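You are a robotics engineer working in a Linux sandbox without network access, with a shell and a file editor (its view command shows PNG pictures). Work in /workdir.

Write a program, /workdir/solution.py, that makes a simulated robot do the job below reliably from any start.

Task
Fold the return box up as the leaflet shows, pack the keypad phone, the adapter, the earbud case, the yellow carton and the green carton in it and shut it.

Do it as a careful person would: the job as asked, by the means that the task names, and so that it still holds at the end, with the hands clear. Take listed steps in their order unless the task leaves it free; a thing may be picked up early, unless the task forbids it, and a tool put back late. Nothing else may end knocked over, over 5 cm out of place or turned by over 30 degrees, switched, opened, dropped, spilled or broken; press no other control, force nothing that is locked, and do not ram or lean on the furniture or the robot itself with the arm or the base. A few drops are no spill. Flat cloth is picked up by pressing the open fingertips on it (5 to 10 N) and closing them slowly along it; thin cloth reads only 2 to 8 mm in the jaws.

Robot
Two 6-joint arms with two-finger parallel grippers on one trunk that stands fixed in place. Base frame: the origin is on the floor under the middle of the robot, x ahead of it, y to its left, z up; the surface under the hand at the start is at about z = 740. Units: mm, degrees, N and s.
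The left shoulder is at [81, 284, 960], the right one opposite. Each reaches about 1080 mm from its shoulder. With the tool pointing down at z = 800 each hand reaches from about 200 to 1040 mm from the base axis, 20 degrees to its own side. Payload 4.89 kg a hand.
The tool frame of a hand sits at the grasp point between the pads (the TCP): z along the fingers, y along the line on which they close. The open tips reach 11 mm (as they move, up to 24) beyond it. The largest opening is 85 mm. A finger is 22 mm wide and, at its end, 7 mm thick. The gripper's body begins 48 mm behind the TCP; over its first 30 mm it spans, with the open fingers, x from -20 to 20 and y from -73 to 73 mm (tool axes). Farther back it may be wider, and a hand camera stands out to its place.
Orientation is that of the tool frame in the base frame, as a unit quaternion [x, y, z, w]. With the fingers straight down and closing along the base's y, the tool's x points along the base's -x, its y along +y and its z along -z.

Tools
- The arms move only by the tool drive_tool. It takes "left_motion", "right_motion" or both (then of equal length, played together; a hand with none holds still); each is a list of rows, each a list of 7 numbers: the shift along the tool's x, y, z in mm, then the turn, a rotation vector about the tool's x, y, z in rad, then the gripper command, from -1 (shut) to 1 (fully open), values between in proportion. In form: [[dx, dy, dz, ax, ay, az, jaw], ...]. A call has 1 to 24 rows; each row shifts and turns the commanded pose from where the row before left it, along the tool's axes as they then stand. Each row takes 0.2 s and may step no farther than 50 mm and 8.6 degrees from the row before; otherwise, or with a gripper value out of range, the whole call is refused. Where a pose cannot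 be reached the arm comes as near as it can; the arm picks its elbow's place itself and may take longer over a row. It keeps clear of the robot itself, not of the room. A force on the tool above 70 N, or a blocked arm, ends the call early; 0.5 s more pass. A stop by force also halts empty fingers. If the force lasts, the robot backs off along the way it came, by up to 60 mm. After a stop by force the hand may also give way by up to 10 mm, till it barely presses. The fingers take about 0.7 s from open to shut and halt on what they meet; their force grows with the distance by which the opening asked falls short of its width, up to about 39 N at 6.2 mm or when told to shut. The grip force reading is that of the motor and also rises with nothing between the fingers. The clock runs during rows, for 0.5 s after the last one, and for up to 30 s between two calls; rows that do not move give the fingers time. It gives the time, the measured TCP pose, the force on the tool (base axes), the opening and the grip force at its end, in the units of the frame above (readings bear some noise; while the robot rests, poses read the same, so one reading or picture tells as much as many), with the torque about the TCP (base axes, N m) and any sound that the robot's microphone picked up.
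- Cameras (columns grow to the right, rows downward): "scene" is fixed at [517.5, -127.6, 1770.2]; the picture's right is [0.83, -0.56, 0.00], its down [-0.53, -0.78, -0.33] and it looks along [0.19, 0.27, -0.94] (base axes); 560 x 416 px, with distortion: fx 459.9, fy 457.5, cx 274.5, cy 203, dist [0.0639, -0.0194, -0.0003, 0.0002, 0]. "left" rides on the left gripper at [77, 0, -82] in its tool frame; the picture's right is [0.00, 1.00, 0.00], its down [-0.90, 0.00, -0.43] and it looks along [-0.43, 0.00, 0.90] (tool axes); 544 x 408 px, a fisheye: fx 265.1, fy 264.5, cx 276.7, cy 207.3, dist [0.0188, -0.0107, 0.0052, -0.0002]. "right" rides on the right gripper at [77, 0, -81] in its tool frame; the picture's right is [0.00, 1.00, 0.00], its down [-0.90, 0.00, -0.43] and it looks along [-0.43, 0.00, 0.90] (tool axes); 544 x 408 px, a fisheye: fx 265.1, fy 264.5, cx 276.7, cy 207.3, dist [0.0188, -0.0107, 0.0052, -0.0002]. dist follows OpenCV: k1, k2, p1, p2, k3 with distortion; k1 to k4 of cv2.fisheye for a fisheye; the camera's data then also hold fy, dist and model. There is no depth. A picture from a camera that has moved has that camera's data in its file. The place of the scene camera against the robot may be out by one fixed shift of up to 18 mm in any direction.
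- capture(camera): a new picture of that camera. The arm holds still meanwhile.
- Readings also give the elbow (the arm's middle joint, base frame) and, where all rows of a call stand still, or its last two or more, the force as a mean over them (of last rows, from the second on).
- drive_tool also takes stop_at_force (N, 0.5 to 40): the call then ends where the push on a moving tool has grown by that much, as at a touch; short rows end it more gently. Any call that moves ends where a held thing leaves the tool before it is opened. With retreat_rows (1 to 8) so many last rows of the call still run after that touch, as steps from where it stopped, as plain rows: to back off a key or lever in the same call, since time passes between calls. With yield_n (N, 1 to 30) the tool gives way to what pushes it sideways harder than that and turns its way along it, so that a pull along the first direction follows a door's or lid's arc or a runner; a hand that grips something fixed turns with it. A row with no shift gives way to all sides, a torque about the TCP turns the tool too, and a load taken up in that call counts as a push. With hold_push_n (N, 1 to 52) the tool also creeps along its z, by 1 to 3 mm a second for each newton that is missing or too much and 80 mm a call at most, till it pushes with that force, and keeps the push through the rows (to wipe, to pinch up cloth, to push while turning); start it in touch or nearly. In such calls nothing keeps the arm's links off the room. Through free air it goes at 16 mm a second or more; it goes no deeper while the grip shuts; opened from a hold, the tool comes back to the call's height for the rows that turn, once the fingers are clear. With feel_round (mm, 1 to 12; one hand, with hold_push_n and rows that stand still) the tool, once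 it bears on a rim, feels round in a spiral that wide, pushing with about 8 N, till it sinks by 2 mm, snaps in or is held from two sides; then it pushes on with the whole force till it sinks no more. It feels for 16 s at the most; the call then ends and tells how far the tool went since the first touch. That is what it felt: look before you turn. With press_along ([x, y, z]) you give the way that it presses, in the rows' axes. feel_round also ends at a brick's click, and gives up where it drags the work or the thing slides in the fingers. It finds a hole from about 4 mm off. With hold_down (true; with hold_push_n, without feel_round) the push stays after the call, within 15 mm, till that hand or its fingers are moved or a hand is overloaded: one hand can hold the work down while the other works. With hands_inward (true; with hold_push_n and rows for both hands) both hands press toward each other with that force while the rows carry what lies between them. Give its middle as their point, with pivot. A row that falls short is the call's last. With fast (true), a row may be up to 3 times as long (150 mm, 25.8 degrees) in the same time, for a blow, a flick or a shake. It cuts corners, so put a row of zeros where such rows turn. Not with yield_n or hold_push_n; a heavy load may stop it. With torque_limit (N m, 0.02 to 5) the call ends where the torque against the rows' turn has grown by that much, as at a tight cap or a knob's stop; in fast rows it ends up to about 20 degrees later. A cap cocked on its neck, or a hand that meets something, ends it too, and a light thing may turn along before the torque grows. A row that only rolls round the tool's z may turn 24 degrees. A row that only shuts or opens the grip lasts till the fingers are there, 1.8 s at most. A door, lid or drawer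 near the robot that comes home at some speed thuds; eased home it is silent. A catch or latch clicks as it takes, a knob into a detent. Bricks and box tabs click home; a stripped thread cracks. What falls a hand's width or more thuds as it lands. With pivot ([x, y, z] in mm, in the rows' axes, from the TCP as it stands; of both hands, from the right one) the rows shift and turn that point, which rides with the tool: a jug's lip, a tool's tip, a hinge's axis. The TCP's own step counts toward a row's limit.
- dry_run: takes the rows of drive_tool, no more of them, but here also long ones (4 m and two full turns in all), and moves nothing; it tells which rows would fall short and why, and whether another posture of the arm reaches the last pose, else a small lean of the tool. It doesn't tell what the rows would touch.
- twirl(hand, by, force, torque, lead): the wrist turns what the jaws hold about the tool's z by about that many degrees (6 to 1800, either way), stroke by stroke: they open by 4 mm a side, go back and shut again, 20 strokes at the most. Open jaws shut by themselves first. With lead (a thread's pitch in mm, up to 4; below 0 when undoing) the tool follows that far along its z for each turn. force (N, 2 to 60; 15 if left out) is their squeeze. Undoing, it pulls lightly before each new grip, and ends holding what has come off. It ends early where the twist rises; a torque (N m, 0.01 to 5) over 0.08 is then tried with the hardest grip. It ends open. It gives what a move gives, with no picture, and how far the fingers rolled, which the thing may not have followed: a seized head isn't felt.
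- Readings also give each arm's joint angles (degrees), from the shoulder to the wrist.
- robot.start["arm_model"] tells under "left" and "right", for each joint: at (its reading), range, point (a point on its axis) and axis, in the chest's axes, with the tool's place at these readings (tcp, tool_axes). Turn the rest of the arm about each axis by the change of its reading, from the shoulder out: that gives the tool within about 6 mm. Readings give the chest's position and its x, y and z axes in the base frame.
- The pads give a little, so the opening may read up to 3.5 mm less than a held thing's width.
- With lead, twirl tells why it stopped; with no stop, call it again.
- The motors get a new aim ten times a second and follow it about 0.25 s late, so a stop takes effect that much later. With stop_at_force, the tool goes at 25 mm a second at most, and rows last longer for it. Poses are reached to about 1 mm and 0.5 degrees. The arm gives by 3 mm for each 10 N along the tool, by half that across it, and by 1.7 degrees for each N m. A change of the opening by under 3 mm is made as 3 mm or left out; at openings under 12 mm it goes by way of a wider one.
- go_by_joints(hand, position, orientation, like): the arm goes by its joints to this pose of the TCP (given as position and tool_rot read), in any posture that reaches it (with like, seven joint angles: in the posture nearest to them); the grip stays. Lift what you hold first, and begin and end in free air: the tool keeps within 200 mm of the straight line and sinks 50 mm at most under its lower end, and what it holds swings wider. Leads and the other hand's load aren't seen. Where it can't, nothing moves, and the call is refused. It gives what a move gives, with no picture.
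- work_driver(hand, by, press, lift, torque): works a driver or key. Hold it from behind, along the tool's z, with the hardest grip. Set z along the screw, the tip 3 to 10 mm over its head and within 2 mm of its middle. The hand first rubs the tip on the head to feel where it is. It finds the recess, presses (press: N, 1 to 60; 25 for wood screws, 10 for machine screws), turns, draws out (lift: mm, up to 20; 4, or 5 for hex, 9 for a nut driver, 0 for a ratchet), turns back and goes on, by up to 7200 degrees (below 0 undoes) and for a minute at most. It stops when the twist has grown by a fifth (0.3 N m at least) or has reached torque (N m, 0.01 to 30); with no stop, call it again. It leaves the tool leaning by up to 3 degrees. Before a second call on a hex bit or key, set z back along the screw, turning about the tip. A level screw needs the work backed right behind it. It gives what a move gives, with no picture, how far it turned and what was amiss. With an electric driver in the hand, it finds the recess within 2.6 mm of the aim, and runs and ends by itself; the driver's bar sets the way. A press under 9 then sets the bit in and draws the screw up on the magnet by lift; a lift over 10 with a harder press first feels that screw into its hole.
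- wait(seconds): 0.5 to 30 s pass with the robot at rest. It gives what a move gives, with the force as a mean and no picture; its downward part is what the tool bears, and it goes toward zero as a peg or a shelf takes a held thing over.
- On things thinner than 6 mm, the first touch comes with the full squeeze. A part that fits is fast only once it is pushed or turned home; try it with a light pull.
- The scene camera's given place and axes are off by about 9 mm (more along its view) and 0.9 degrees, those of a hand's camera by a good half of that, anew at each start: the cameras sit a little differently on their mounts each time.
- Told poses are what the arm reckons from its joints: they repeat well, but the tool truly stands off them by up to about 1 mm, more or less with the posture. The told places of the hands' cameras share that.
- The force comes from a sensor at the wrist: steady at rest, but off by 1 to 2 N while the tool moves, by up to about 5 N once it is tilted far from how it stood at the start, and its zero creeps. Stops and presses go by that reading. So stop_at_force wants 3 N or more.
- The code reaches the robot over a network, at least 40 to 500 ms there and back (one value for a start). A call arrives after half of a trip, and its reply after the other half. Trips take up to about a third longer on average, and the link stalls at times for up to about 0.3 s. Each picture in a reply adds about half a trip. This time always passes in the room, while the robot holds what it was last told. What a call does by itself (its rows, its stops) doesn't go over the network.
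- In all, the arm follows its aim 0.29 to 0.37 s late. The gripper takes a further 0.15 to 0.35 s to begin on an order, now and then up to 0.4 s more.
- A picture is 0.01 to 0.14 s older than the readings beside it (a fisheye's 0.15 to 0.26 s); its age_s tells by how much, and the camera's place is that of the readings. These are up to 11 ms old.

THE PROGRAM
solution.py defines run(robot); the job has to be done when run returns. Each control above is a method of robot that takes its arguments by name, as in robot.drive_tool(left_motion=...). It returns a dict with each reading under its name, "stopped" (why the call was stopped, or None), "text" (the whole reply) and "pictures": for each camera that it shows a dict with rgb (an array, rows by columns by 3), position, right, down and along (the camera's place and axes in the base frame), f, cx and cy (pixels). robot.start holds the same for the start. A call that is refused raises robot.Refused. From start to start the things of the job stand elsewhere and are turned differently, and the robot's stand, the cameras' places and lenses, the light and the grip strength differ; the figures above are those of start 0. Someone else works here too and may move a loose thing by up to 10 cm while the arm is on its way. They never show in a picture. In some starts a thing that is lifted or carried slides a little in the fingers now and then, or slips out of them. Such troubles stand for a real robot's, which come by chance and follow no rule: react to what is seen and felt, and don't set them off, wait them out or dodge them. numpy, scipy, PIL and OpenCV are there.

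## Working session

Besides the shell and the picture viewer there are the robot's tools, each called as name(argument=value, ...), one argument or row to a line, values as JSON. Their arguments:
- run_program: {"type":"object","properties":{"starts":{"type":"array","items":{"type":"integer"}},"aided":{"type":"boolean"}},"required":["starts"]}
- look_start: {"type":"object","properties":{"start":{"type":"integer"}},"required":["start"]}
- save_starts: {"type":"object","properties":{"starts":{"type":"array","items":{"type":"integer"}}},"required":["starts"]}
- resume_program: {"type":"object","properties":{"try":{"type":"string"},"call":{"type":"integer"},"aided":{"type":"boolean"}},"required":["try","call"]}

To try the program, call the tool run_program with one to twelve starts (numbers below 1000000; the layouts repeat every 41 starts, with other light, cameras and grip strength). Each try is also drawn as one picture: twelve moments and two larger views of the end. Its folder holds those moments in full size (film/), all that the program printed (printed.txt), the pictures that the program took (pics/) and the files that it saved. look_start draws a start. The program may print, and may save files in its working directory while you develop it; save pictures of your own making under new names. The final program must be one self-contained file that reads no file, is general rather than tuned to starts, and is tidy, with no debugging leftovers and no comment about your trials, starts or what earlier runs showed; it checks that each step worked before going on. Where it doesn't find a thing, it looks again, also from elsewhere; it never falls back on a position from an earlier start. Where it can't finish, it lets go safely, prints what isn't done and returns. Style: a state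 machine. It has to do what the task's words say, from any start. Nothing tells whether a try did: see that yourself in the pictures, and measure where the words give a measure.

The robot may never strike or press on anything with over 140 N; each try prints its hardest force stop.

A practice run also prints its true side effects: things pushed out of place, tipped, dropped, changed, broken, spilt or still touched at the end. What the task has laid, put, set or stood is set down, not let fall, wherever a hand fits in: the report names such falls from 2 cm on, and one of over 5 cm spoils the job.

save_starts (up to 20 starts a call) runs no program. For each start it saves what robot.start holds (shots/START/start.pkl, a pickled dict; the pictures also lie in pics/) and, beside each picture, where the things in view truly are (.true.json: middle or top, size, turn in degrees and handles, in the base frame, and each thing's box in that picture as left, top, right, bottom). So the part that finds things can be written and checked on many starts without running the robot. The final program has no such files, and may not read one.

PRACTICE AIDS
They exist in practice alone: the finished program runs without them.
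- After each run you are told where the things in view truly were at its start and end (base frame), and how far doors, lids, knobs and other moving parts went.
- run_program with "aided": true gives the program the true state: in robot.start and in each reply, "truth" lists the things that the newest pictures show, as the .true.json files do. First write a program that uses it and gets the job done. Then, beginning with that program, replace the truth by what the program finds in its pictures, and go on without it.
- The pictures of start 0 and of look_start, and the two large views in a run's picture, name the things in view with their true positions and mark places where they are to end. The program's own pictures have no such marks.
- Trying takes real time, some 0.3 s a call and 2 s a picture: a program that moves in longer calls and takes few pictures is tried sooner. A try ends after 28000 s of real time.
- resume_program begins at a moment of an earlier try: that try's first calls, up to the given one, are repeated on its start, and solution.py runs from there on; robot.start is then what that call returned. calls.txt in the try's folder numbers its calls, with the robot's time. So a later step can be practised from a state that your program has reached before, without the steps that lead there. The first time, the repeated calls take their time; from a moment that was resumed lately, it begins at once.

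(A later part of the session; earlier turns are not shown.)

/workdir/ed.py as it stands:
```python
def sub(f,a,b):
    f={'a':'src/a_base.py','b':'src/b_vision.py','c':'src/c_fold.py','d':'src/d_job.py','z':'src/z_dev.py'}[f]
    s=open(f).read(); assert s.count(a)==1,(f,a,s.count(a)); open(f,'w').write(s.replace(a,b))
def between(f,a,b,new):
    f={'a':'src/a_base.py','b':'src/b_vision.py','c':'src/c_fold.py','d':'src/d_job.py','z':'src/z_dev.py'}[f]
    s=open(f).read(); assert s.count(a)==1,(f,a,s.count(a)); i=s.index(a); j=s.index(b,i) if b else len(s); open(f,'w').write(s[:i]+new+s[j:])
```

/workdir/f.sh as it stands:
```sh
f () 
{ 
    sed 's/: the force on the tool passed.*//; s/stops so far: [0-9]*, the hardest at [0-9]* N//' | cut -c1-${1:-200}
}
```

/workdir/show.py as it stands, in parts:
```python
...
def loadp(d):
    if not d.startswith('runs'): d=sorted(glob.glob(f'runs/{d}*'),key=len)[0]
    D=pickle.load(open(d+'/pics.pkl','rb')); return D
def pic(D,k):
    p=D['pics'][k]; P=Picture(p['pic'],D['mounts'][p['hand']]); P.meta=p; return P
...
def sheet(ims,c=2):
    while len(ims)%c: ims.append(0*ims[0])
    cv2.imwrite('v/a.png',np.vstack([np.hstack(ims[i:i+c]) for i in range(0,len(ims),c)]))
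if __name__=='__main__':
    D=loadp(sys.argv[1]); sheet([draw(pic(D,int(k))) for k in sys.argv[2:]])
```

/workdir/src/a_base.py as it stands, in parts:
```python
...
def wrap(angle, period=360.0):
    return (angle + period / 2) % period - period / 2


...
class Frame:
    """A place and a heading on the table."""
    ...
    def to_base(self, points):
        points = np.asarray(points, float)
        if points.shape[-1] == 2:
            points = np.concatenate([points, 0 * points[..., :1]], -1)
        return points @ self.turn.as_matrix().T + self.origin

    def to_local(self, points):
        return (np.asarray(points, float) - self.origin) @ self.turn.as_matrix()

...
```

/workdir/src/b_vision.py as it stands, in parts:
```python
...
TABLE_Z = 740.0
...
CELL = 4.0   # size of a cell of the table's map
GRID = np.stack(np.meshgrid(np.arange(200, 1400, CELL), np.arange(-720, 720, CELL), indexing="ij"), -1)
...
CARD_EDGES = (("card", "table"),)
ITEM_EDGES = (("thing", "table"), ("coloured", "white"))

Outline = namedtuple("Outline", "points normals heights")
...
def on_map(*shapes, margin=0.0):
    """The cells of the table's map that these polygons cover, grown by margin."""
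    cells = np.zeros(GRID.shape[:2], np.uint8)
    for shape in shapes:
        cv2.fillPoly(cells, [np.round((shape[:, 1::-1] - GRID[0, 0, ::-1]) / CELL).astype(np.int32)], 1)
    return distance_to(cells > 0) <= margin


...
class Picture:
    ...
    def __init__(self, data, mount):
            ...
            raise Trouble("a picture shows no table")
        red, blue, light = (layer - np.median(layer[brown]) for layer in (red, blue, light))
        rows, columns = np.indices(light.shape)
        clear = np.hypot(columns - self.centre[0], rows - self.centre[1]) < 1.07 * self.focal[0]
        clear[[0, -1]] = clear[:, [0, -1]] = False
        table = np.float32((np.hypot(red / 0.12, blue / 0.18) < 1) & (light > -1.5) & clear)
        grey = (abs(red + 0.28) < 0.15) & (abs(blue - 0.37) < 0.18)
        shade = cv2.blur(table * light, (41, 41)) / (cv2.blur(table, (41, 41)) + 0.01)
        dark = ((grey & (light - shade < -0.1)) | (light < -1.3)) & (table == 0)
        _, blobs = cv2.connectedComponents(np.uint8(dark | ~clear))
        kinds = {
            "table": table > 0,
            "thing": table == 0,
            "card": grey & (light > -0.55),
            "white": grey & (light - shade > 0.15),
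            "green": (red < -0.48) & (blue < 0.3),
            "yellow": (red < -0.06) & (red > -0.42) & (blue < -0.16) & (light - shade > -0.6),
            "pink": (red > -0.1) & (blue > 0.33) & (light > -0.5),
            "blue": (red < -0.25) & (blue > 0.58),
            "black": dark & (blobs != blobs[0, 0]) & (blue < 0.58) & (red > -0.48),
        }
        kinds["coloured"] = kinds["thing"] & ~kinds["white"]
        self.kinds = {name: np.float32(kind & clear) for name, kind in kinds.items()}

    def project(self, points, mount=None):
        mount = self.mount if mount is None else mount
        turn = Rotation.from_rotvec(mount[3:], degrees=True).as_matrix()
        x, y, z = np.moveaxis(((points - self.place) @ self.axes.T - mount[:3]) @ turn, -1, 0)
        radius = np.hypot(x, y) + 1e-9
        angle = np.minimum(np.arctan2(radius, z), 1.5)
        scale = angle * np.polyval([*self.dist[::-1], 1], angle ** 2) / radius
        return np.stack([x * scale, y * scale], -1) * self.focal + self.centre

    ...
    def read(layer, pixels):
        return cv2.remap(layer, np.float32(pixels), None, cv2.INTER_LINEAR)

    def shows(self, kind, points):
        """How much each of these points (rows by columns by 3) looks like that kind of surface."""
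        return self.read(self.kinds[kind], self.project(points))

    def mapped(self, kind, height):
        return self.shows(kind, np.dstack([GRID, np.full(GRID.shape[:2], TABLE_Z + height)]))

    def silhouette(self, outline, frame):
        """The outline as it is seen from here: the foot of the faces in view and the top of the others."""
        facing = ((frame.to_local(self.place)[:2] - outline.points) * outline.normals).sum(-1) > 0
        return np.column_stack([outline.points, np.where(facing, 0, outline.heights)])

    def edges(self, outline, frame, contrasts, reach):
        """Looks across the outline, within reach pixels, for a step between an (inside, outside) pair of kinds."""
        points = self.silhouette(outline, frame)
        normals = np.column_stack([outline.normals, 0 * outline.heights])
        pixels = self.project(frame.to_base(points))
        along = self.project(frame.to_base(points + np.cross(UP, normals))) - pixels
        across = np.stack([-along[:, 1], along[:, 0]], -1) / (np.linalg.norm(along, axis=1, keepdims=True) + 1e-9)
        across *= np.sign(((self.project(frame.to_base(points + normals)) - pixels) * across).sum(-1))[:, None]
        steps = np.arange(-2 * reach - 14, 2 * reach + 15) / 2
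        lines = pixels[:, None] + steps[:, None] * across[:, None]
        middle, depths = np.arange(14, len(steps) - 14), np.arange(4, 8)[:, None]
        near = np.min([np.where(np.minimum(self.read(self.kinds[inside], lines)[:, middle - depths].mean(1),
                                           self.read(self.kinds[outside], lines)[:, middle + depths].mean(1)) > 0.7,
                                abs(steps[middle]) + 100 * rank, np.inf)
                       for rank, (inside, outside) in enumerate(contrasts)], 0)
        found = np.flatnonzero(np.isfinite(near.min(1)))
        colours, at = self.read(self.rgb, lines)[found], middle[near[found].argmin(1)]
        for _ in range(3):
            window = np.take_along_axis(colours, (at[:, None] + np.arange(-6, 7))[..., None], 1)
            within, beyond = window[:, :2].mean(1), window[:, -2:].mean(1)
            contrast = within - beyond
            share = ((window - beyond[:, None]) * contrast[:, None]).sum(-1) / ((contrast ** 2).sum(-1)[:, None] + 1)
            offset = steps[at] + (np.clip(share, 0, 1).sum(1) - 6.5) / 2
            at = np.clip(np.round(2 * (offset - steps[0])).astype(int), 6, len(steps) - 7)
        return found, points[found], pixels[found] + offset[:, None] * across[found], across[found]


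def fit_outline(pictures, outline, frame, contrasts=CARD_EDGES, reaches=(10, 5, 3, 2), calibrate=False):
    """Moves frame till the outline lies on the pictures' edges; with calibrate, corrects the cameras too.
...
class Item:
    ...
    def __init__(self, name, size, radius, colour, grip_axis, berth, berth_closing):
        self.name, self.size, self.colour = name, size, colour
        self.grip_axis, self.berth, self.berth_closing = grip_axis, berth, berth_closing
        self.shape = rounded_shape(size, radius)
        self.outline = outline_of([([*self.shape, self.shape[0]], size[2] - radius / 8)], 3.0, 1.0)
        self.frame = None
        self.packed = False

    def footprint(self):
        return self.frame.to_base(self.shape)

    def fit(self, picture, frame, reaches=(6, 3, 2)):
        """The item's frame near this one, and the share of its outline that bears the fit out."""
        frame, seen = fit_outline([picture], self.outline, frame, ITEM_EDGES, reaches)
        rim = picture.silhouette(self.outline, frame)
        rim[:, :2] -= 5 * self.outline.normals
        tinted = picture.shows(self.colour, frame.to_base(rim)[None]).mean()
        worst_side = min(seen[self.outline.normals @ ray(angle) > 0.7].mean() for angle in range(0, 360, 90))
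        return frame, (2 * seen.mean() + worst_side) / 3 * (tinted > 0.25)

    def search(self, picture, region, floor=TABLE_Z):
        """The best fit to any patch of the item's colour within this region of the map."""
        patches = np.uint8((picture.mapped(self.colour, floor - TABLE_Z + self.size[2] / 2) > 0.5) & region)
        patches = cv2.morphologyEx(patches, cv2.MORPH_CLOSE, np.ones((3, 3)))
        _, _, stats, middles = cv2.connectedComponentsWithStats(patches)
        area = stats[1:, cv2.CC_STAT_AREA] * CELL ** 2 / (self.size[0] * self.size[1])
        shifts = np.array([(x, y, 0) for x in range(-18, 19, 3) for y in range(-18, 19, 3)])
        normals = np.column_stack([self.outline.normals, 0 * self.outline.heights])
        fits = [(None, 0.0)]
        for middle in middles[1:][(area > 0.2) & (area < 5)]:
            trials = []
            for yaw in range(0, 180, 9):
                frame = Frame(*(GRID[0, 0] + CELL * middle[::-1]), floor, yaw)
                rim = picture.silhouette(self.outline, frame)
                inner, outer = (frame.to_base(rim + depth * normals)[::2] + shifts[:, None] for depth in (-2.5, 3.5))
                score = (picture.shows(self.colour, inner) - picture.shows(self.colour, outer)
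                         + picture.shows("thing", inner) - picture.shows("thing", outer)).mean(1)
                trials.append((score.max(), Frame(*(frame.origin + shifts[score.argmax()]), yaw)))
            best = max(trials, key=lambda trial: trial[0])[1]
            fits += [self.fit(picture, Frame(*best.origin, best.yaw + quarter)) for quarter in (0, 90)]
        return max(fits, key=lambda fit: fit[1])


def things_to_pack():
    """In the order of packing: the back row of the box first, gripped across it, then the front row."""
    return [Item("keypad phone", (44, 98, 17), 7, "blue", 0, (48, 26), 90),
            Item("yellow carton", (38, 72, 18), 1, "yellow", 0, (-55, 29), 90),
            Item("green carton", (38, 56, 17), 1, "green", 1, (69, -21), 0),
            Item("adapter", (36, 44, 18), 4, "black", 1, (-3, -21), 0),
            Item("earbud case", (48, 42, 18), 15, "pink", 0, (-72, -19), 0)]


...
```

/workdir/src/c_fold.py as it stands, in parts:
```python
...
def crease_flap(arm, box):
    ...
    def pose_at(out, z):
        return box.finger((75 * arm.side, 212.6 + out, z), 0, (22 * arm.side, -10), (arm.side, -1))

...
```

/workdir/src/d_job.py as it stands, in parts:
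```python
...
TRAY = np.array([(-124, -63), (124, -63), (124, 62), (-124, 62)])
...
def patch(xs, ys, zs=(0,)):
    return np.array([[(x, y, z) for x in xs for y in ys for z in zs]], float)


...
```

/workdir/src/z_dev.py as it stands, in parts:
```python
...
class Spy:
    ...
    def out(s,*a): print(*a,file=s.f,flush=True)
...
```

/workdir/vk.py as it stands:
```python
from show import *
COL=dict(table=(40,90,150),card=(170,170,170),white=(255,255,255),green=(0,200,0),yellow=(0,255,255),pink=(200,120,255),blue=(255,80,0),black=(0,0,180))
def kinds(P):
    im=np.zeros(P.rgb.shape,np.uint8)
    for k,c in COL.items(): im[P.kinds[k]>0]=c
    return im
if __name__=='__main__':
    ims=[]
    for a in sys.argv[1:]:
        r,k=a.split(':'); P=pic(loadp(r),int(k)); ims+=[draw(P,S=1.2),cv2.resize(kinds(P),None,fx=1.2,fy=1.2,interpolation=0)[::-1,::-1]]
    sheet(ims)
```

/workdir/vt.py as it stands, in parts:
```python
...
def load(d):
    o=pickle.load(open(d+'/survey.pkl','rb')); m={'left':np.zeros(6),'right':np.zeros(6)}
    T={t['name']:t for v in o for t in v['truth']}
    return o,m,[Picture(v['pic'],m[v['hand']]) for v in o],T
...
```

```bash
cd /workdir && cat > st.py <<'E'
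from show import *
def layers(P):
    logs=np.log(cv2.GaussianBlur(P.rgb,(0,0),.7)+4)
    red, blue, light = logs[..., 0] - logs[..., 1], logs[..., 2] - logs[..., 1], logs.mean(-1)
    brown = (red > 0.12) & (red < 0.6) & (blue < -0.22) & (blue > -0.9) & (light > 3.8)
    return [np.float32(l-np.median(l[brown])) for l in (red,blue,light)]
def tf(t): return Frame(t['centre'][0],t['centre'][1],t['foot_top_z'][0],t['yaw'])
RUNS=sorted(glob.glob('runs/048*')+glob.glob('runs/049*')+glob.glob('runs/053*'))
if __name__=='__main__':
  for d in RUNS:
    D=loadp(d); T=[];I=[];Fl=[];C=[]
    for k,p in enumerate(D['pics']):
        tr={t['name']:t for t in p['truth'] or []}
        P=pic(D,k); L=layers(P)
        if 'adapter' in tr:
            F=tf(tr['adapter']); px=P.project(F.to_base(patch(range(-13,14,3),range(-17,18,3),(18,))))
            if (np.hypot(*(px[0]-P.centre).T)<260).all() and px[...,1].max()<240 and px[...,1].min()>5 and np.linalg.norm(P.place-F.origin)<420:
                l=np.median(P.read(L[2],px)); (I if F.origin[2]>742 else T).append(l)
        if p['state'] in('pack','shut') and p['who']=='look' and 'return box' in tr:
            F=Frame(*tr['return box']['centre'][:2],740,tr['return box']['yaw'])
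            if np.linalg.norm(F.to_local(P.place)[:2])<70:
                px=P.project(F.to_base(patch(range(-110,111,4),range(-42,50,4),(3,))))
                r,b,l=[P.read(x,px) for x in L]; g=(abs(r+.28)<.15)&(abs(b-.37)<.18)
                if not('adapter' in tr and tr['adapter']['foot_top_z'][0]>742): Fl.append(np.percentile(l[g],[1,10,50,90]))
    print(d[5:],'table',np.array(np.percentile(T,[0,50,100])) if T else '', 'tray',np.array(I),'floor',np.min(Fl,0) if Fl else '')
E
python st.py
```

```text
048_start1 table [-0.67 -0.45 -0.39] tray [-1.] floor 
048_start3 table [-1.11 -0.76 -0.41] tray [] floor 
049_start13 table [-0.97 -0.9  -0.57] tray [] floor 
049_start19 table  tray [] floor 
049_start2 table [-1.03 -0.86 -0.72] tray [] floor 
049_start23 table  tray [] floor 
049_start30 table [-1.54 -0.8  -0.49] tray [] floor 
049_start32 table [-1.21 -0.98 -0.76] tray [] floor 
049_start44 table [-1.26 -0.82 -0.39] tray [] floor 
049_start5 table [-1.1  -0.73 -0.61] tray [-0.34 -0.35 -0.62] floor [-0.67 -0.41  0.08  0.53]
053_start12 table [-0.89 -0.84 -0.73] tray [-0.31 -0.31 -1.27] floor [-1.01 -0.56  0.14  0.45]
053_start30 table [-1.55 -0.92 -0.49] tray [-0.47 -0.44 -0.46 -0.47 -0.72] floor [-1.04 -0.63  0.17  0.56]
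053_start31 table [-1.08 -0.98 -0.93] tray [-0.43 -0.42 -0.6 ] floor [-0.63 -0.37  0.25  0.58]
053_start43 table [-1.22 -0.91 -0.73] tray [-0.37 -0.36 -0.87] floor [-1.3  -0.82  0.09  0.52]
053_start54 table [-1.06 -0.84 -0.55] tray [-0.32 -0.32 -0.7 ] floor [-0.68 -0.4   0.08  0.56]
053_start60 table  tray [] floor [-1.2  -0.72  0.22  0.55]
053_start64 table [-0.14 -0.13 -0.11] tray [-0.44 -0.43 -1.14] floor [-0.93 -0.53 -0.04  0.37]
053_start73 table [-1.31 -1.06  0.19] tray [-0.5  -0.49 -0.81] floor [-1.09 -0.72 -0.02  0.55]
```

```bash
cd /workdir && . ./f.sh; for s in 54 30; do grep -B6 -A3 '!!! .*slipped out' runs/053_start$s/log.txt | f 260; echo; done; for s in 43 54 30 73 12 31 64; do echo == $s; grep -E 'carry.*stopped in row' runs/053_start$s/log.txt | cut -c1-75; done
```

```text
112 [176] pick  l[113.5 -188.3 110.8] F[0.2 0.5 0.3] w63  
114 [176] look left19 
115 [179] pick  l[123.5 -201.5 51.1] F[-0.2 0.5 0.2] w63  
116 [180] pick  l[123.0 -200.3 25.5] F[-0.1 0.4 0.0] w63  
117 [182] grip  l[123.1 -200.4 25.7] F[-0.1 0.6 0.3] w48 g28  
118 [184] carry  l[122.8 -200.5 55.9] F[-0.0 0.5 0.3] w40  
!!! the earbud case slipped out of the fingers
119 [184] let_go  l[122.8 -200.5 55.9] F[0.1 0.8 0.4] w33 stopped in row 1 (left hand): the held thing left the tool; the commanded pose is now the measured one 
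120 [185] grip  l[122.8 -200.5 55.9] F[0.2 0.5 0.3] w47  
121 [187] lift  l[123.1 -200.4 104.5] F[0.2 0.7 -0.3] w47  

352 [719] look left40 
353 [723] pick  l[-239.6 40.3 51.5] F[-0.3 0.1 0.1] w62  
354 [725] pick  l[-240.0 40.1 25.2] F[-0.3 -0.2 -0.1] w62  
355 [727] grip  l[-240.0 40.2 25.6] F[0.0 -0.5 -0.3] w48 g29  
356 [728] carry  l[-239.7 39.9 74.4] F[0.1 0.0 -1.2] w48 g30  
357 [731] carry  l[-220.2 -5.7 74.2] F[-0.6 -0.1 -0.2] w28 stopped in row 8 (left hand): the held thing left the tool; the commanded pose is now the measured one 
!!! the earbud case slipped out of the fingers
358 [733] let_go  l[-220.3 -6.2 42.1] F[0.4 0.2 0.8] w0 stopped in row 
359 [735] grip  l[-220.4 -5.4 42.6] F[0.0 0.0 -0.3] w14  
360 [736] lift  l[-220.3 -5.8 104.1] F[-0.1 -0.0 -1.0] w14  

== 43
38 [62] carry  l[-231.9 269.0 23.9] F[0.2 0.6 1.4] w56 g23 stopped in row 
289 [568] carry  r[48.1 26.7 29.2] F[0.8 0.9 2.1] w44 g23 stopped in row 
313 [610] carry  r[-54.6 28.7 29.9] F[0.0 0.6 1.1] w37 g23 stopped in row 
349 [672] carry  l[69.3 -21.1 27.2] F[0.2 0.4 1.2] w56 g23 stopped in row 
364 [697] carry  l[-2.7 -21.0 29.6] F[0.1 -0.5 1.7] w44 g23 stopped in row 
379 [722] carry  l[-71.8 -19.1 28.6] F[-0.2 0.3 0.4] w48 g23 stopped in row
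== 54
38 [57] carry  r[-249.4 232.0 26.3] F[0.6 -0.3 0.2] w44 g28 stopped in row 
51 [76] carry  l[286.6 -30.2 23.9] F[-0.2 0.5 1.5] w56 g28 stopped in row 
62 [91] carry  l[142.7 -275.8 25.4] F[-0.0 -0.1 0.9] w44 g28 stopped in row
76 [113] carry  l[215.7 -219.7 25.5] F[-0.2 0.0 1.6] w48 g28 stopped in row
104 [160] carry  r[-233.0 237.0 27.4] F[-0.1 -0.1 0.6] w38 g28 stopped in r
132 [205] carry  l[116.8 -220.0 25.8] F[-0.6 0.5 0.9] w48 g28 stopped in ro
161 [256] carry  l[-96.3 -220.2 24.1] F[0.8 0.5 1.5] w56 g28 stopped in row
399 [705] carry  r[48.0 26.5 28.5] F[-0.7 0.3 0.8] w44 g28 stopped in row 
414 [730] carry  r[-55.1 29.4 30.3] F[-0.4 0.1 0.6] w38 g28 stopped in row 
430 [758] carry  l[69.3 -20.7 29.3] F[0.5 0.8 1.0] w56 g28 stopped in row 
445 [781] carry  l[-3.2 -20.5 30.0] F[0.6 0.1 0.5] w44 g28 stopped in row 
460 [805] carry  l[-71.8 -17.8 28.3] F[0.3 -0.3 0.6] w48 g28 stopped in row
== 30
38 [67] carry  r[261.1 166.1 26.1] F[0.3 -0.0 0.7] w44 g30 stopped in row 
51 [90] carry  l[-324.3 185.9 24.5] F[0.0 0.0 1.3] w56 g30 stopped in row 
62 [109] carry  l[-323.7 66.8 26.7] F[0.2 0.6 0.0] w44 g30 stopped in row 
73 [129] carry  l[-307.7 -19.8 25.5] F[-0.6 0.3 0.1] w48 g29 stopped in row
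298 [615] carry  r[47.7 26.2 29.5] F[-0.3 -0.0 0.9] w44 g29 stopped in row 
313 [646] carry  r[-55.1 28.8 30.2] F[0.6 -0.1 1.2] w37 g30 stopped in row 
329 [678] carry  l[69.1 -20.7 29.7] F[0.1 0.6 1.3] w56 g29 stopped in row 
344 [708] carry  l[-3.5 -20.4 29.5] F[-0.4 -0.1 1.0] w44 g30 stopped in row
357 [731] carry  l[-220.2 -5.7 74.2] F[-0.6 -0.1 -0.2] w28 stopped in row 8
381 [775] carry  l[-71.7 -18.6 29.0] F[-0.4 0.1 0.7] w48 g30 stopped in row
== 73
38 [62] carry  r[258.7 -108.3 26.3] F[-0.6 -0.9 0.8] w44 g35 stopped in row
49 [82] carry  r[242.3 119.3 29.1] F[-0.1 0.4 2.1] w37 g35 stopped in row 
62 [105] carry  l[-390.5 157.3 27.0] F[-0.4 1.1 1.7] w56 g36 stopped in row
73 [122] carry  l[-327.7 8.1 25.6] F[-0.4 0.4 1.4] w48 g36 stopped in row 
325 [640] carry  r[47.5 25.9 28.8] F[-1.7 0.5 1.5] w44 g36 stopped in row 
340 [667] carry  r[-55.1 29.4 29.8] F[-0.9 0.3 2.1] w37 g35 stopped in row 
356 [698] carry  l[68.8 -21.4 27.3] F[-0.2 0.3 1.1] w56 g36 stopped in row 
371 [723] carry  l[-2.6 -20.5 29.2] F[-0.6 -0.0 0.8] w44 g36 stopped in row
386 [748] carry  l[-71.6 -18.3 28.3] F[-0.9 0.4 0.5] w48 g36 stopped in row
== 12
38 [57] carry  r[-198.6 390.8 26.2] F[0.3 -0.4 -0.1] w44 g33 stopped in row
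63 [94] carry  r[-279.4 301.6 27.6] F[0.2 0.2 0.9] w37 g33 stopped in row 
90 [141] carry  r[105.5 326.7 26.5] F[-0.2 0.5 0.8] w37 g34 stopped in row 
313 [567] carry  r[47.6 26.2 29.3] F[-0.1 0.6 1.0] w44 g33 stopped in row  
328 [592] carry  r[-54.3 29.2 30.0] F[-0.4 -0.1 1.6] w37 g34 stopped in row
344 [620] carry  l[69.3 -20.8 26.7] F[0.3 0.5 1.2] w56 g33 stopped in row 
359 [644] carry  l[-3.0 -20.9 29.1] F[0.2 0.0 1.2] w44 g34 stopped in row  
374 [668] carry  l[-72.6 -18.6 28.8] F[-0.0 0.1 0.7] w48 g34 stopped in row
== 31
38 [61] carry  l[-247.4 -264.0 25.6] F[0.3 0.8 1.3] w48 g31 stopped in row 
263 [515] carry  r[48.9 27.0 29.7] F[0.4 0.0 0.8] w44 g31 stopped in row 
278 [543] carry  r[-55.2 29.4 29.8] F[0.5 0.2 0.5] w37 g31 stopped in row 
294 [573] carry  l[69.2 -20.5 27.0] F[0.8 -0.2 1.2] w56 g30 stopped in row 
309 [598] carry  l[-2.7 -21.6 29.6] F[0.5 -0.2 1.8] w44 g30 stopped in row 
324 [621] carry  l[-71.8 -19.0 29.1] F[0.8 0.6 1.4] w48 g30 stopped in row 
== 64
38 [53] carry  r[-307.5 90.8 25.6] F[-0.5 -0.4 0.4] w44 g33 stopped in row 
51 [72] carry  l[244.5 -15.7 24.5] F[0.1 -0.3 0.9] w56 g34 stopped in row 
80 [118] carry  l[167.3 -205.5 24.7] F[0.1 -0.0 1.7] w56 g34 stopped in row
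319 [558] carry  r[47.8 26.6 29.2] F[-0.2 0.8 0.4] w44 g35 stopped in row 
333 [579] carry  r[257.9 191.0 30.3] F[1.0 0.8 -0.3] w37 g35 stopped in row
348 [603] carry  r[-54.7 28.5 29.6] F[0.1 1.1 1.2] w37 g35 stopped in row 
364 [631] carry  l[68.6 -20.9 26.9] F[0.2 -0.6 2.0] w56 g35 stopped in row 
499 [828] carry  l[-3.3 -20.1 32.5] F[0.2 -0.2 1.7] w44 g34 stopped in row 
514 [850] carry  l[-72.3 -18.7 28.3] F[-0.3 -0.7 0.9] w48 g34 stopped in ro
```

```bash
cd /workdir && . ./f.sh; awk '/=== shut/{c=1} c' runs/053_start43/log.txt | f 190; ls runs/053_start43 | head -30
```

```text
=== shut after call 383 [726] box [643.8 1.1 740.0 -89.5]
385 [730] withdraw  l[-379.2 -80.4 240.7] F[0.2 0.1 0.3] w0  
386 [734] watch_box  r[0.9 40.3 223.6] F[0.2 0.6 0.4] w0  
388 [734] look right47 
389 [738] hold_front_wall  r[109.5 59.5 223.6] F[1.0 0.8 0.5] w0  
390 [742] bear_on  l[-21.2 -76.4 110.5] F[-3.3 -0.9 -1.7] w0  
391 [743] bear_on  l[-20.4 -76.6 81.9] F[-3.8 0.0 -2.1] w0  
392 [745] bear_on  l[-20.5 -77.1 60.8] F[-3.6 -1.1 -1.7] w0 stopped in row 
393 [747] hold_down  l[-20.0 -78.2 58.3] F[-6.8 -7.9 19.4] w0  FW=91
394 [749] swing_lid  r[45.4 109.9 214.8] F[1.1 1.9 0.2] w0  
395 [750] swing_lid  r[45.1 195.9 109.8] F[0.3 2.3 0.9] w0  
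396 [752] swing_lid  r[12.4 86.5 163.0] F[1.2 3.3 0.4] w0  L=8
397 [754] swing_lid  r[7.2 3.5 109.1] F[-1.0 3.2 2.6] w0  BW=91 L=58
398 [756] swing_lid  r[6.8 41.7 82.7] F[0.4 1.4 4.4] w0  L=61 RBE=90
399 [758] tuck_flap  l[-19.9 -115.9 73.6] F[-3.4 -0.7 -2.8] w0  FW=89
400 [759] tuck_flap  r[6.8 41.0 79.7] F[0.1 2.6 5.2] w0  L=65
401 [761] tuck_flap  l[-2.3 -95.9 75.9] F[-0.9 0.4 -1.0] w0  
402 [764] tuck_flap  l[-3.0 -57.1 70.8] F[0.2 -3.8 -0.8] w0  BW=89 LF=105
403 [766] tuck_flap  r[7.1 43.2 73.0] F[2.0 5.2 12.7] w0  BW=85 L=80 LF=102
404 [768] tuck_flap  l[-2.9 -78.4 103.6] F[-0.9 1.3 -0.6] w0  L=82 LBE=89 LF=91
405 [769] tuck_flap  r[7.1 41.9 70.4] F[0.3 2.5 14.5] w0  L=84
406 [771] tuck_flap  l[-3.0 -46.7 86.0] F[-0.4 0.8 0.0] w0  
407 [772] tuck_flap  l[-2.4 -46.7 67.9] F[-1.1 2.0 3.9] w0  BW=87 L=93 LF=86
408 [774] tuck_flap  r[86.1 39.8 144.4] F[0.7 2.2 -0.2] w0  
410 [782] tuck_flap  l[-2.3 -45.5 103.4] F[-0.4 0.7 -0.9] w0  
411 [783] withdraw  l[-2.5 -45.6 184.6] F[-1.1 0.7 -1.0] w0  
412 [785] withdraw  l[-379.0 -79.1 239.5] F[0.0 0.2 -0.4] w0  
413 [787] lid_height  r[-0.3 -30.4 115.2] F[0.8 1.4 0.0] w0  LLW=98
414 [790] lid_height  r[-0.2 -30.5 65.9] F[0.6 1.2 0.2] w0 stopped in row L=96 LF=83
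415 [791] lift  r[-0.3 -30.6 105.4] F[0.1 1.0 -0.3] w0  
416 [792] withdraw  r[0.1 -30.2 184.9] F[0.6 0.6 0.2] w0  
417 [795] withdraw  r[381.1 -86.0 240.1] F[0.4 0.8 0.3] w0  
END 795.2 BW=87 FW=89 IW=98 L=96 LBE=89 LF=83 LFE=90 LLW=98 LS=91 RBE=90 RFE=90 RLW=90 RS=91 WT=81
calls.txt
ctx_0.pkl
ctx_117.pkl
ctx_150.pkl
ctx_194.pkl
ctx_216.pkl
ctx_253.pkl
ctx_275.pkl
ctx_29.pkl
ctx_291.pkl
ctx_299.pkl
ctx_315.pkl
ctx_328.pkl
ctx_336.pkl
ctx_351.pkl
ctx_366.pkl
ctx_381.pkl
ctx_383.pkl
ctx_40.pkl
ctx_51.pkl
ctx_63.pkl
ctx_68.pkl
film
film.png
log.txt
pics
pics.pkl
printed.txt
solution.py
```

```bash
cd /workdir && cat > mv.py <<'E'
import pickle,glob,sys,numpy as np,re
for d in sorted(sum((glob.glob(f'runs/{a}*') for a in sys.argv[1:]),[])):
    D=pickle.load(open(d+'/pics.pkl','rb')); last={}; log=open(d+'/log.txt').read().split('\n')
    carries=[int(l.split()[0]) for l in log if re.match(r'\d+ \[\d+\] (carry|slide_blank|set_down|drag)',l)]
    for k,p in enumerate(D['pics']):
        for t in p['truth'] or []:
            n=t['name']
            if 'now' in t or 'centre' not in t: continue
            c=np.array(t['centre'][:2])
            if n in last and np.linalg.norm(c-last[n][0])>12:
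                a,b=last[n][1],p['n']
                if not any(a<x<b for x in carries): print(d[5:],n,last[n][0],last[n][2],'->',c,t['yaw'],'calls',a,b,p['state'])
            last[n]=(c,p['n'],t['yaw'])
E
python mv.py 048 049 053
```

```text
049_start13 green carton [549. 192.] 76.0 -> [643. 224.] 73.0 calls 45 54 clear
049_start23 keypad phone [ 808. -225.] -76.0 -> [ 749. -221.] -75.0 calls 32 40 clear
053_start12 yellow carton [ 800. -149.] -127.0 -> [ 766. -228.] -136.0 calls 43 52 clear
053_start43 green carton [609. 252.] 171.0 -> [692. 210.] 172.0 calls 322 331 pack
```

```bash
cd /workdir && . ./f.sh; sed -n '/^320/,/^335/p' runs/053_start43/log.txt | f 150; echo; sed -n '/^4[0-9] /p;/^5[0-5] /p' runs/053_start12/log.txt | f 150; echo; grep -c '!!!' runs/053*/log.txt; grep '!!!' runs/053_start{43,54,12,30,31,73}/log.txt
```

```text
320 [624] pick  l[-247.4 -12.7 109.2] F[-0.4 -0.6 -0.2] w71  
322 [624] look left37 
323 [626] pick  l[-250.4 -33.6 50.7] F[0.0 0.0 0.3] w71  
324 [628] pick  l[-250.3 -33.4 23.9] F[-0.1 -0.5 -0.2] w71  
325 [630] grip  l[-250.3 -33.5 23.8] F[0.3 -0.5 0.0] w0  
!!! the green carton isn't squarely in the fingers
326 [631] lift  l[-250.5 -33.8 105.2] F[0.5 -0.7 -0.1] w0  
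327 [633] withdraw  l[-249.5 -34.2 184.7] F[-0.0 -0.4 -0.5] w0  
328 [635] withdraw  l[-377.6 -79.2 240.8] F[-0.3 -0.3 -0.5] w0  
=== pack after call 328 [635] box [644.4 1.9 740.0 -89.5]
329 [639] watch_box  l[-1.5 39.6 223.6] F[-0.2 -0.7 0.2] w0  
331 [639] look left38 
332 [642] pick  l[-247.7 -13.1 109.3] F[0.7 -0.4 -0.1] w71  
334 [642] look left39 
!!! the green carton isn't where it was
335 [646] withdraw  l[-245.8 -13.3 183.9] F[0.1 -0.1 -0.2] w71  

40 [60] carry  r[-197.9 390.9 111.5] F[0.5 0.7 0.1] w54  
41 [62] pick  r[-241.9 222.5 111.8] F[-0.0 0.1 -0.2] w51  
43 [62] look right11 
44 [64] pick  r[-223.0 218.0 54.0] F[0.6 0.4 0.4] w51  
45 [66] pick  r[-223.0 218.2 26.8] F[0.1 0.2 -0.4] w51  
46 [68] grip  r[-223.0 218.2 26.8] F[-0.1 0.2 -0.3] w0  
47 [69] lift  r[-223.1 218.2 105.4] F[-0.0 -0.1 -0.4] w0  
48 [70] withdraw  r[-223.4 217.9 185.0] F[0.4 0.2 0.1] w0  
49 [73] withdraw  r[-111.3 532.1 240.7] F[0.1 0.7 0.1] w0  
50 [75] pick  r[-242.7 222.2 110.7] F[0.4 0.3 0.2] w52  
52 [75] look right12 
53 [78] withdraw  r[-243.3 222.4 185.6] F[0.1 0.7 -0.2] w52  
54 [80] withdraw  r[-110.3 531.7 240.5] F[0.7 -0.0 0.2] w0  
55 [83] pick  r[-247.4 311.0 111.8] F[0.2 0.5 0.3] w52  

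runs/053_start12/log.txt:2
runs/053_start30/log.txt:1
runs/053_start31/log.txt:0
runs/053_start43/log.txt:3
runs/053_start54/log.txt:1
runs/053_start60/log.txt:0
runs/053_start64/log.txt:7
runs/053_start73/log.txt:1
runs/053_start43/log.txt:!!! the yellow carton isn't where it was
runs/053_start43/log.txt:!!! the green carton isn't squarely in the fingers
runs/053_start43/log.txt:!!! the green carton isn't where it was
runs/053_start54/log.txt:!!! the earbud case slipped out of the fingers
runs/053_start12/log.txt:!!! the yellow carton isn't squarely in the fingers
runs/053_start12/log.txt:!!! the yellow carton isn't where it was
runs/053_start30/log.txt:!!! the earbud case slipped out of the fingers
runs/053_start73/log.txt:!!! the flap slipped off the finger
```

```bash
cd /workdir && cp -r src src_053 && cat ed.py && python - <<'E'
from ed import *
sub('b','''ITEM_EDGES = (("thing", "table"), ("coloured", "white"))
''','')
between('b','        dark = ((grey &','    def project','''        dark = ((grey & (light - shade < -0.1)) | (light < -1.3)) & (table == 0)
        _, blobs = cv2.connectedComponents(np.uint8(dark | ~clear))
        fingers = (blobs == blobs[0, 0]) & (rows > self.centre[1] + 30)
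        glossy = grey & (light - shade < 0.35)
        kinds = {
            "table": table > 0,
            "thing": table == 0,
            "card": grey & (light > -0.55),
            "green": (red < -0.48) & (blue < 0.3),
            "yellow": (red < -0.06) & (red > -0.42) & (blue < -0.16) & (light - shade > -0.6),
            "pink": (red > -0.1) & (blue > 0.33) & (light > -0.5),
            "blue": (red < -0.25) & (blue > 0.58),
            "black": (dark | glossy) & ~fingers & (blue < 0.58) & (red > -0.48),
        }
        self.kinds = {name: np.float32(kind & clear) for name, kind in kinds.items()}
        self.kinds |= {"not " + name: clear - kind for name, kind in self.kinds.items()}
        self.kinds |= {"darker": (0.5 - 2 * light) * clear, "lighter": (0.5 + 2 * light) * clear}

''')
sub('b','''        near = np.min([np.where(np.minimum(self.read(self.kinds[inside], lines)[:, middle - depths].mean(1),
                                           self.read(self.kinds[outside], lines)[:, middle + depths].mean(1)) > 0.7,
''','''        near = np.min([np.where(self.read(self.kinds[inside], lines)[:, middle - depths].mean(1)
                                + self.read(self.kinds[outside], lines)[:, middle + depths].mean(1) > 1.6,
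''')
sub('b','''        self.frame = None
        self.packed = False
''','''        self.contrasts = (("thing", "table"), ("darker", "lighter") if colour == "black" else (colour, "not " + colour))
        self.frame = None
        self.packed = False
''')
sub('b','self.outline, frame, ITEM_EDGES, reaches)','self.outline, frame, self.contrasts, reaches)')
between('b','    def search(self','def things_to_pack','''    def clues(self, picture, region, floor):
        """Places in this region of the map at which the item's colour shows."""
        patches = np.uint8((picture.mapped(self.colour, floor - TABLE_Z + self.size[2] / 2) > 0.5) & region)
        patches = cv2.morphologyEx(patches, cv2.MORPH_CLOSE, np.ones((3, 3)))
        _, labels, stats, middles = cv2.connectedComponentsWithStats(patches)
        areas = stats[:, cv2.CC_STAT_AREA] * CELL ** 2 / (self.size[0] * self.size[1])
        for label in range(1, len(areas)):
            if 0.2 < areas[label] < 3:
                yield GRID[0, 0] + CELL * middles[label, ::-1]
            if 1.5 < areas[label] < 20 and self.colour == "black":  # it may have merged with a shadow
                yield from GRID[::8, ::8][cv2.dilate(np.uint8(labels == label), np.ones((3, 3)))[::8, ::8] > 0]

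    def search(self, picture, region, floor=TABLE_Z):
        """The best fit within this region of the map, and its score."""
        shifts = np.array([(x, y, 0) for x in range(-18, 19, 3) for y in range(-18, 19, 3)])
        normals = np.column_stack([self.outline.normals, 0 * self.outline.heights])
        guesses = []
        for clue in self.clues(picture, region, floor):
            trials = []
            for yaw in range(0, 180, 9):
                frame = Frame(*clue, floor, yaw)
                rim = picture.silhouette(self.outline, frame)
                inner, outer = (picture.project(frame.to_base(rim + depth * normals)[::2] + shifts[:, None])
                                for depth in (-2.5, 3.5))
                steps = [picture.read(picture.kinds[inside], inner) + picture.read(picture.kinds[outside], outer) - 1
                         for inside, outside in self.contrasts]
                score = (np.clip(steps, -1, 1).sum(0) + picture.read(picture.kinds[self.colour], inner)).mean(1)
                trials.append((score.max(), Frame(*(frame.origin + shifts[score.argmax()]), yaw)))
            guesses.append(max(trials, key=lambda trial: trial[0]))
        fits = [self.fit(picture, Frame(*guess.origin, guess.yaw + quarter))
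                for _, guess in sorted(guesses, key=lambda guess: -guess[0])[:4] for quarter in (0, 90)]
        return max(fits, key=lambda fit: fit[1], default=(None, 0.0))


''')
E
cat > ib.py <<'E'
from st import *
import time
from multiprocessing import Pool
MODE=sys.argv[1]
def work(d):
    D=loadp(d); out=[]
    for k,p in enumerate(D['pics']):
        tr={t['name']:t for t in p['truth'] or []}
        if p['state']=='survey' or not p['box']: continue
        B=Frame(*p['box']); P=None
        loc=B.to_local(np.array(p['pic']['position']))
        for it in things_to_pack():
            if it.name not in tr: continue
            F=tf(tr[it.name]); intray=F.origin[2]>742 and p['state'] in('pack','shut')
            if MODE=='tray':
                if not(intray and np.linalg.norm(loc[:2])<70 and loc[2]>250): continue
                region=on_map(B.to_base(TRAY))
                if it.colour=='black':
                    region&=~on_map(*[tf(tr[o.name]).to_base(o.shape) for o in things_to_pack() if o.name in tr and o.name!=it.name],margin=0)
            else:
                if intray or loc[2]>230 or np.linalg.norm(np.array(p['pic']['position'])[:2]-F.origin[:2])>75: continue
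                it.frame=F; region=on_map(it.footprint(),margin=40)
            P=P or pic(D,k); t=time.time()
            G,s=it.search(P,region,743 if intray else 740)
            e=(np.linalg.norm((G.origin-F.origin)[:2]),wrap(G.yaw-F.yaw,180)) if G else (99,99)
            out.append((it.name,d[5:],k,s,*e,time.time()-t))
    return out
if __name__=='__main__':
    R=sum(Pool(2).map(work,RUNS+sys.argv[2:]),[])
    for it in things_to_pack():
        A=np.array([r[3:] for r in R if r[0]==it.name])
        print(it.name,len(A),'score',np.percentile(A[:,0],[0,10,50]),'err',np.percentile(A[:,1],[50,90,100]),'yaw',np.percentile(abs(A[:,2]),[50,90,100]),'t %.2f'%A[:,3].mean())
    for r in [r for r in R if r[3]<.5 or r[4]>4 or abs(r[5])>5][:30]: print(r[:3],np.array(r[3:6]))
E
export OMP_NUM_THREADS=1; python ib.py tray; python ib.py close
```

```text
def sub(f,a,b):
    f={'a':'src/a_base.py','b':'src/b_vision.py','c':'src/c_fold.py','d':'src/d_job.py','z':'src/z_dev.py'}[f]
    s=open(f).read(); assert s.count(a)==1,(f,a,s.count(a)); open(f,'w').write(s.replace(a,b))
def between(f,a,b,new):
    f={'a':'src/a_base.py','b':'src/b_vision.py','c':'src/c_fold.py','d':'src/d_job.py','z':'src/z_dev.py'}[f]
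    s=open(f).read(); assert s.count(a)==1,(f,a,s.count(a)); i=s.index(a); j=s.index(b,i) if b else len(s); open(f,'w').write(s[:i]+new+s[j:])
keypad phone 88 score [0.45 0.6  0.73] err [0.79 1.42 2.57] yaw [0.6  1.36 3.12] t 0.06
yellow carton 77 score [0.29 0.44 0.68] err [0.96 2.29 3.96] yaw [0.35 1.27 3.06] t 0.06
green carton 66 score [0.51 0.51 0.51] err [2.06 2.95 3.53] yaw [0.41 0.74 1.03] t 0.05
adapter 27 score [0.29 0.3  0.38] err [ 12.27 108.15 128.06] yaw [ 0.85 80.74 89.91] t 0.38
earbud case 17 score [0.59 0.62 0.79] err [1.24 1.83 2.61] yaw [0.46 2.19 5.4 ] t 0.05
('yellow carton', '048_start1', 33) [ 0.4   2.6  -1.71]
('adapter', '048_start1', 33) [ 0.47 10.43  1.55]
('adapter', '049_start5', 41) [ 0.31 14.92 -0.13]
('yellow carton', '049_start5', 43) [ 0.44  1.66 -0.6 ]
('adapter', '049_start5', 43) [ 0.36 10.   -0.12]
('yellow carton', '049_start5', 44) [ 0.44  3.66 -0.41]
('adapter', '049_start5', 44) [  0.38 119.8  -89.91]
('yellow carton', '053_start12', 42) [0.49 0.38 0.16]
('adapter', '053_start12', 42) [ 0.38 11.82 -4.08]
('adapter', '053_start12', 44) [ 0.36 11.57 -0.97]
('earbud case', '053_start12', 44) [ 0.67  0.98 -5.4 ]
('keypad phone', '053_start12', 45) [0.45 0.63 0.48]
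('yellow carton', '053_start12', 45) [0.33 3.05 0.55]
('adapter', '053_start12', 45) [ 0.59 12.27 -0.85]
('adapter', '053_start30', 39) [ 0.32 16.27 -0.48]
('adapter', '053_start30', 41) [ 0.29 16.44 -0.62]
('adapter', '053_start30', 43) [ 0.29 16.6  -0.42]
('yellow carton', '053_start30', 45) [ 0.44  3.54 -0.15]
('adapter', '053_start30', 45) [ 0.32 16.04 -0.12]
('yellow carton', '053_start30', 46) [0.44 3.96 0.53]
('adapter', '053_start30', 46) [ 0.48 14.25 -7.72]
('yellow carton', '053_start31', 32) [ 0.44  1.13 -1.91]
('yellow carton', '053_start31', 36) [0.44 1.64 0.28]
('adapter', '053_start31', 36) [ 0.35  1.39 -8.06]
('adapter', '053_start31', 38) [ 0.35  0.56 -0.57]
('yellow carton', '053_start31', 39) [0.44 1.64 0.15]
('adapter', '053_start31', 39) [  0.4  128.06 -87.76]
('yellow carton', '053_start43', 36) [ 0.36  1.12 -0.14]
('adapter', '053_start43', 44) [ 0.44 15.29  5.84]
('yellow carton', '053_start43', 46) [0.44 1.47 0.1 ]
keypad phone 24 score [0.   0.93 1.  ] err [ 1.06  1.65 99.  ] yaw [ 0.36  0.61 99.  ] t 0.06
yellow carton 21 score [0.25 0.56 0.56] err [ 1.52  2.76 37.35] yaw [ 0.27  0.52 89.71] t 0.06
green carton 27 score [0.5  0.84 1.  ] err [1.23 1.9  2.25] yaw [0.3  0.64 1.13] t 0.05
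adapter 27 score [0.68 0.87 1.  ] err [1.86 3.72 4.01] yaw [0.33 0.65 1.06] t 0.05
earbud case 64 score [0.55 0.71 0.88] err [0.98 2.87 3.52] yaw [0.72 2.21 3.6 ] t 0.05
('keypad phone', '048_start3', 10) [ 0.15 29.69  0.19]
('green carton', '048_start3', 11) [ 0.5   1.31 -0.09]
('keypad phone', '049_start44', 10) [ 0. 99. 99.]
('yellow carton', '053_start30', 32) [  0.25  25.66 -89.71]
('yellow carton', '053_start43', 31) [ 0.27 37.35  0.02]
('adapter', '053_start64', 72) [ 1.    4.01 -0.04]
```

```bash
cd /workdir && cat > vi.py <<'E'
from st import *
from vk import kinds
# vi.py RUN:k ...  zoom on items with truth silhouettes
ims=[]
for a in sys.argv[1:]:
    r,k,*nm=a.split(':'); D=loadp(r); P=pic(D,int(k)); tr={t['name']:t for t in P.meta['truth']}; S=3
    im=cv2.resize(np.uint8(255*(P.rgb[...,::-1]/255)**.7),None,fx=S,fy=S,interpolation=cv2.INTER_CUBIC); km=cv2.resize(kinds(P),None,fx=S,fy=S,interpolation=0); cs=[]
    for it in things_to_pack():
        if it.name in tr and (it.name.startswith(nm[0]) if nm else tr[it.name]['foot_top_z'][0]>742):
            F=tf(tr[it.name]); G,seen=fit_outline([P],it.outline,F,it.contrasts,(6,3,2)); print(a,it.name,'%.2f'%it.fit(P,F)[1],F.to_local(G.origin)[:2])
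            for q,s in zip(P.project(G.to_base(P.silhouette(it.outline,G))),seen): cv2.circle(im,tuple(((q+.5)*S).astype(int)),1,(0,255,0) if s else (0,0,255),-1)
            cs.append(P.project(F.origin))
    c=(np.mean(cs,0)*S).astype(int); x=np.clip(c[0]-360,0,544*S-720); y=np.clip(c[1]-180,0,408*S-360)
    ims+=[i[y:y+360,x:x+720][::-1,::-1] for i in (im,km)]
sheet(ims)
E
sed -i 's/white=(255,255,255),//' vk.py; python vi.py 053_start30:45 053_start31:39 053_start12:45 053_start43:31:yellow
```

```text
053_start30:45 keypad phone 0.61 [2.39 0.93]
053_start30:45 yellow carton 0.44 [0.62 1.18]
053_start30:45 green carton 0.51 [-0.89  1.51]
053_start30:45 adapter 0.32 [4.16 9.81]
053_start30:45 earbud case 1.00 [-1.32  0.34]
053_start31:39 keypad phone 0.62 [ 0.79 -0.63]
053_start31:39 yellow carton 0.44 [-1.57  0.48]
053_start31:39 green carton 0.52 [-1.13 -3.03]
053_start31:39 adapter 0.38 [ 0.71 -0.06]
053_start31:39 earbud case 0.59 [-0.   0.9]
053_start12:45 keypad phone 0.48 [ 0.62 -0.09]
053_start12:45 yellow carton 0.33 [-2.58 -1.61]
053_start12:45 green carton 0.51 [-0.42  2.04]
053_start12:45 adapter 0.44 [-0.96  0.13]
053_start12:45 earbud case 0.64 [ 1.08 -0.19]
053_start43:31:yellow yellow carton 0.44 [0.96 0.15]
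```

View /workdir/v/a.png

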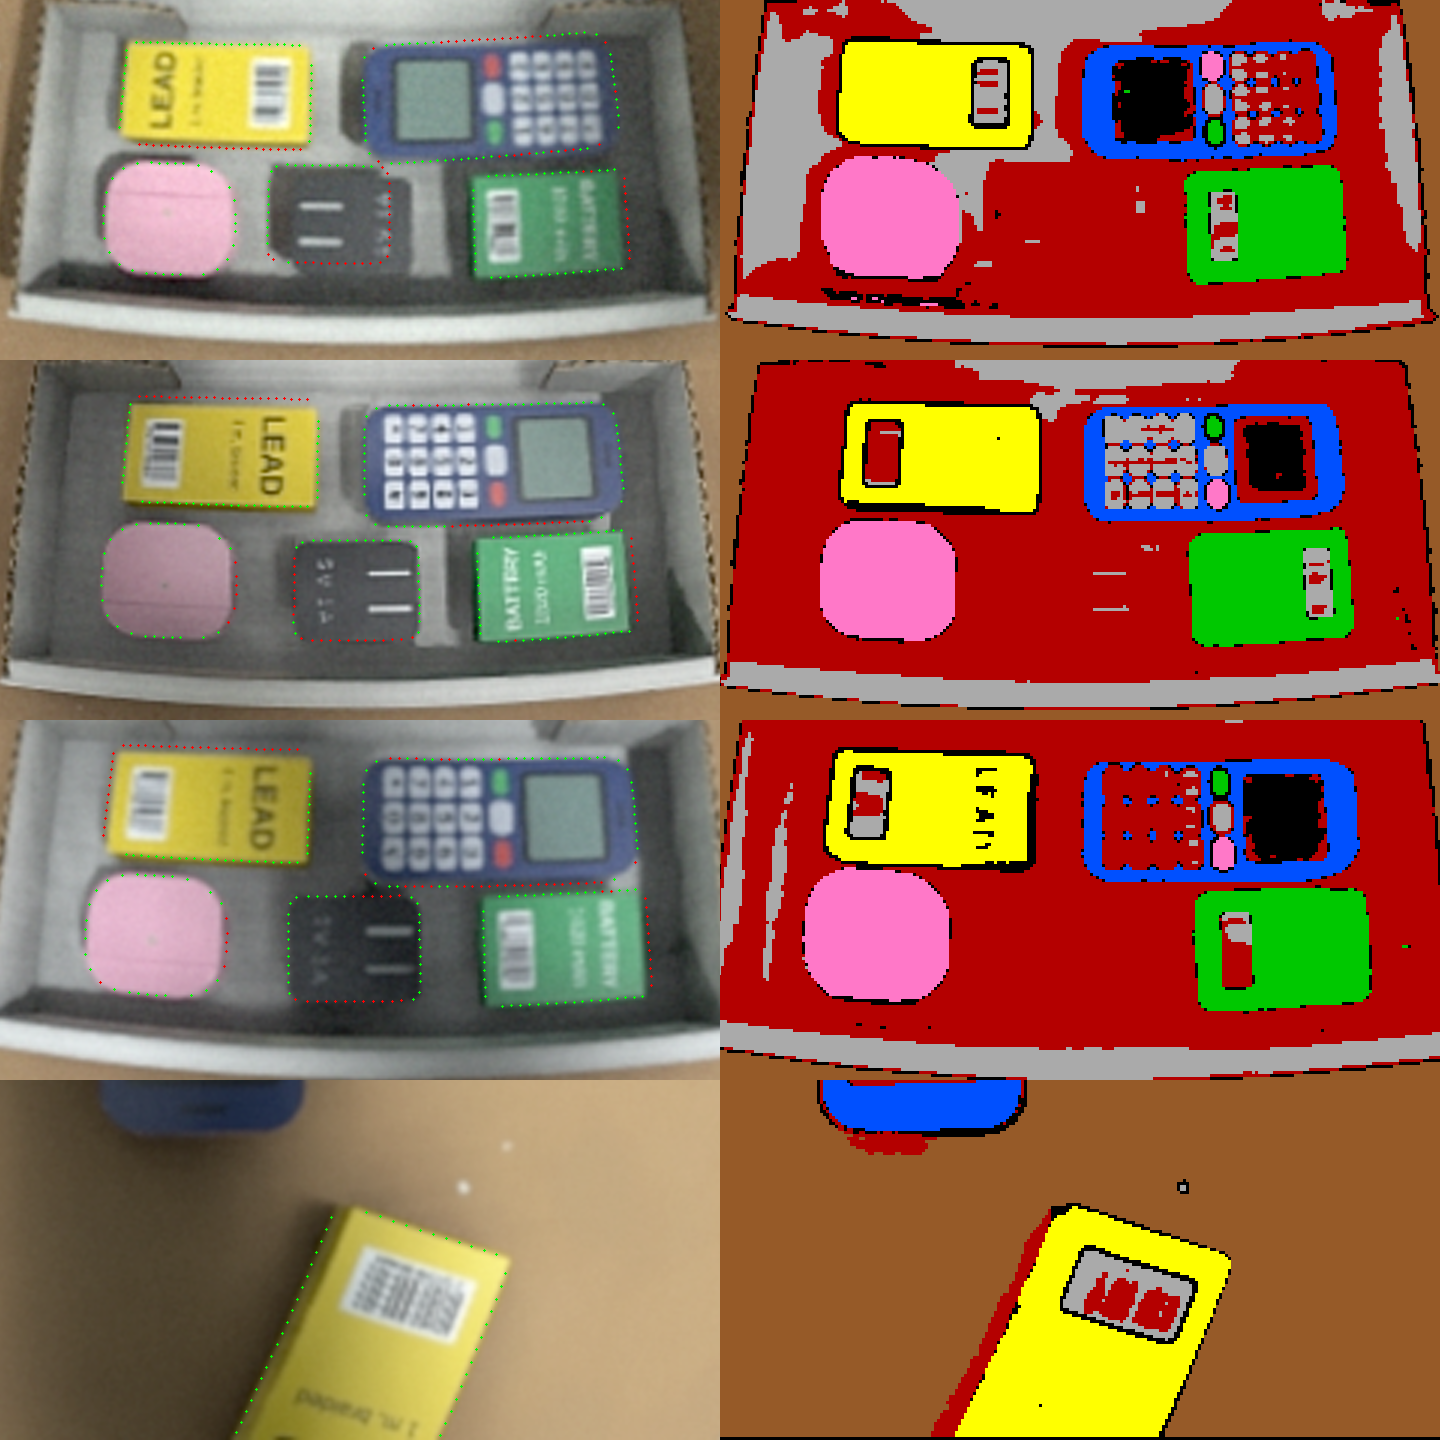

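```bash
cd /workdir && cat > t1.py <<'E'
from st import *
ims=[]
for d in RUNS[-8:]:
    D=loadp(d)
    for k,p in enumerate(D['pics']):
        tr={t['name']:t for t in p['truth'] or []}
        if 'adapter' in tr and p['state']!='survey':
            F=tf(tr['adapter'])
            if np.linalg.norm(np.array(p['pic']['position'])-F.origin)<200 and np.linalg.norm(np.array(p['pic']['position'])[:2]-F.origin[:2])<75:
                P=pic(D,k); it=things_to_pack()[3]; G,s=it.fit(P,F)
                g=np.stack(np.meshgrid(np.arange(-30,30,.2),np.arange(-30,30,.2),[18],indexing='ij'),-1)[:,:,0]
                im=np.uint8(255*(P.read(P.rgb,P.project(G.to_base(g)))[...,::-1]/255)**.6).copy()
                for v in range(0,300,25): im[v,::3]=im[::3,v]=(0,0,255) if v==150 else (0,140,0)
                ims.append(im); break
sheet(ims,4)
E
python t1.py
```

```text
(no output)
```

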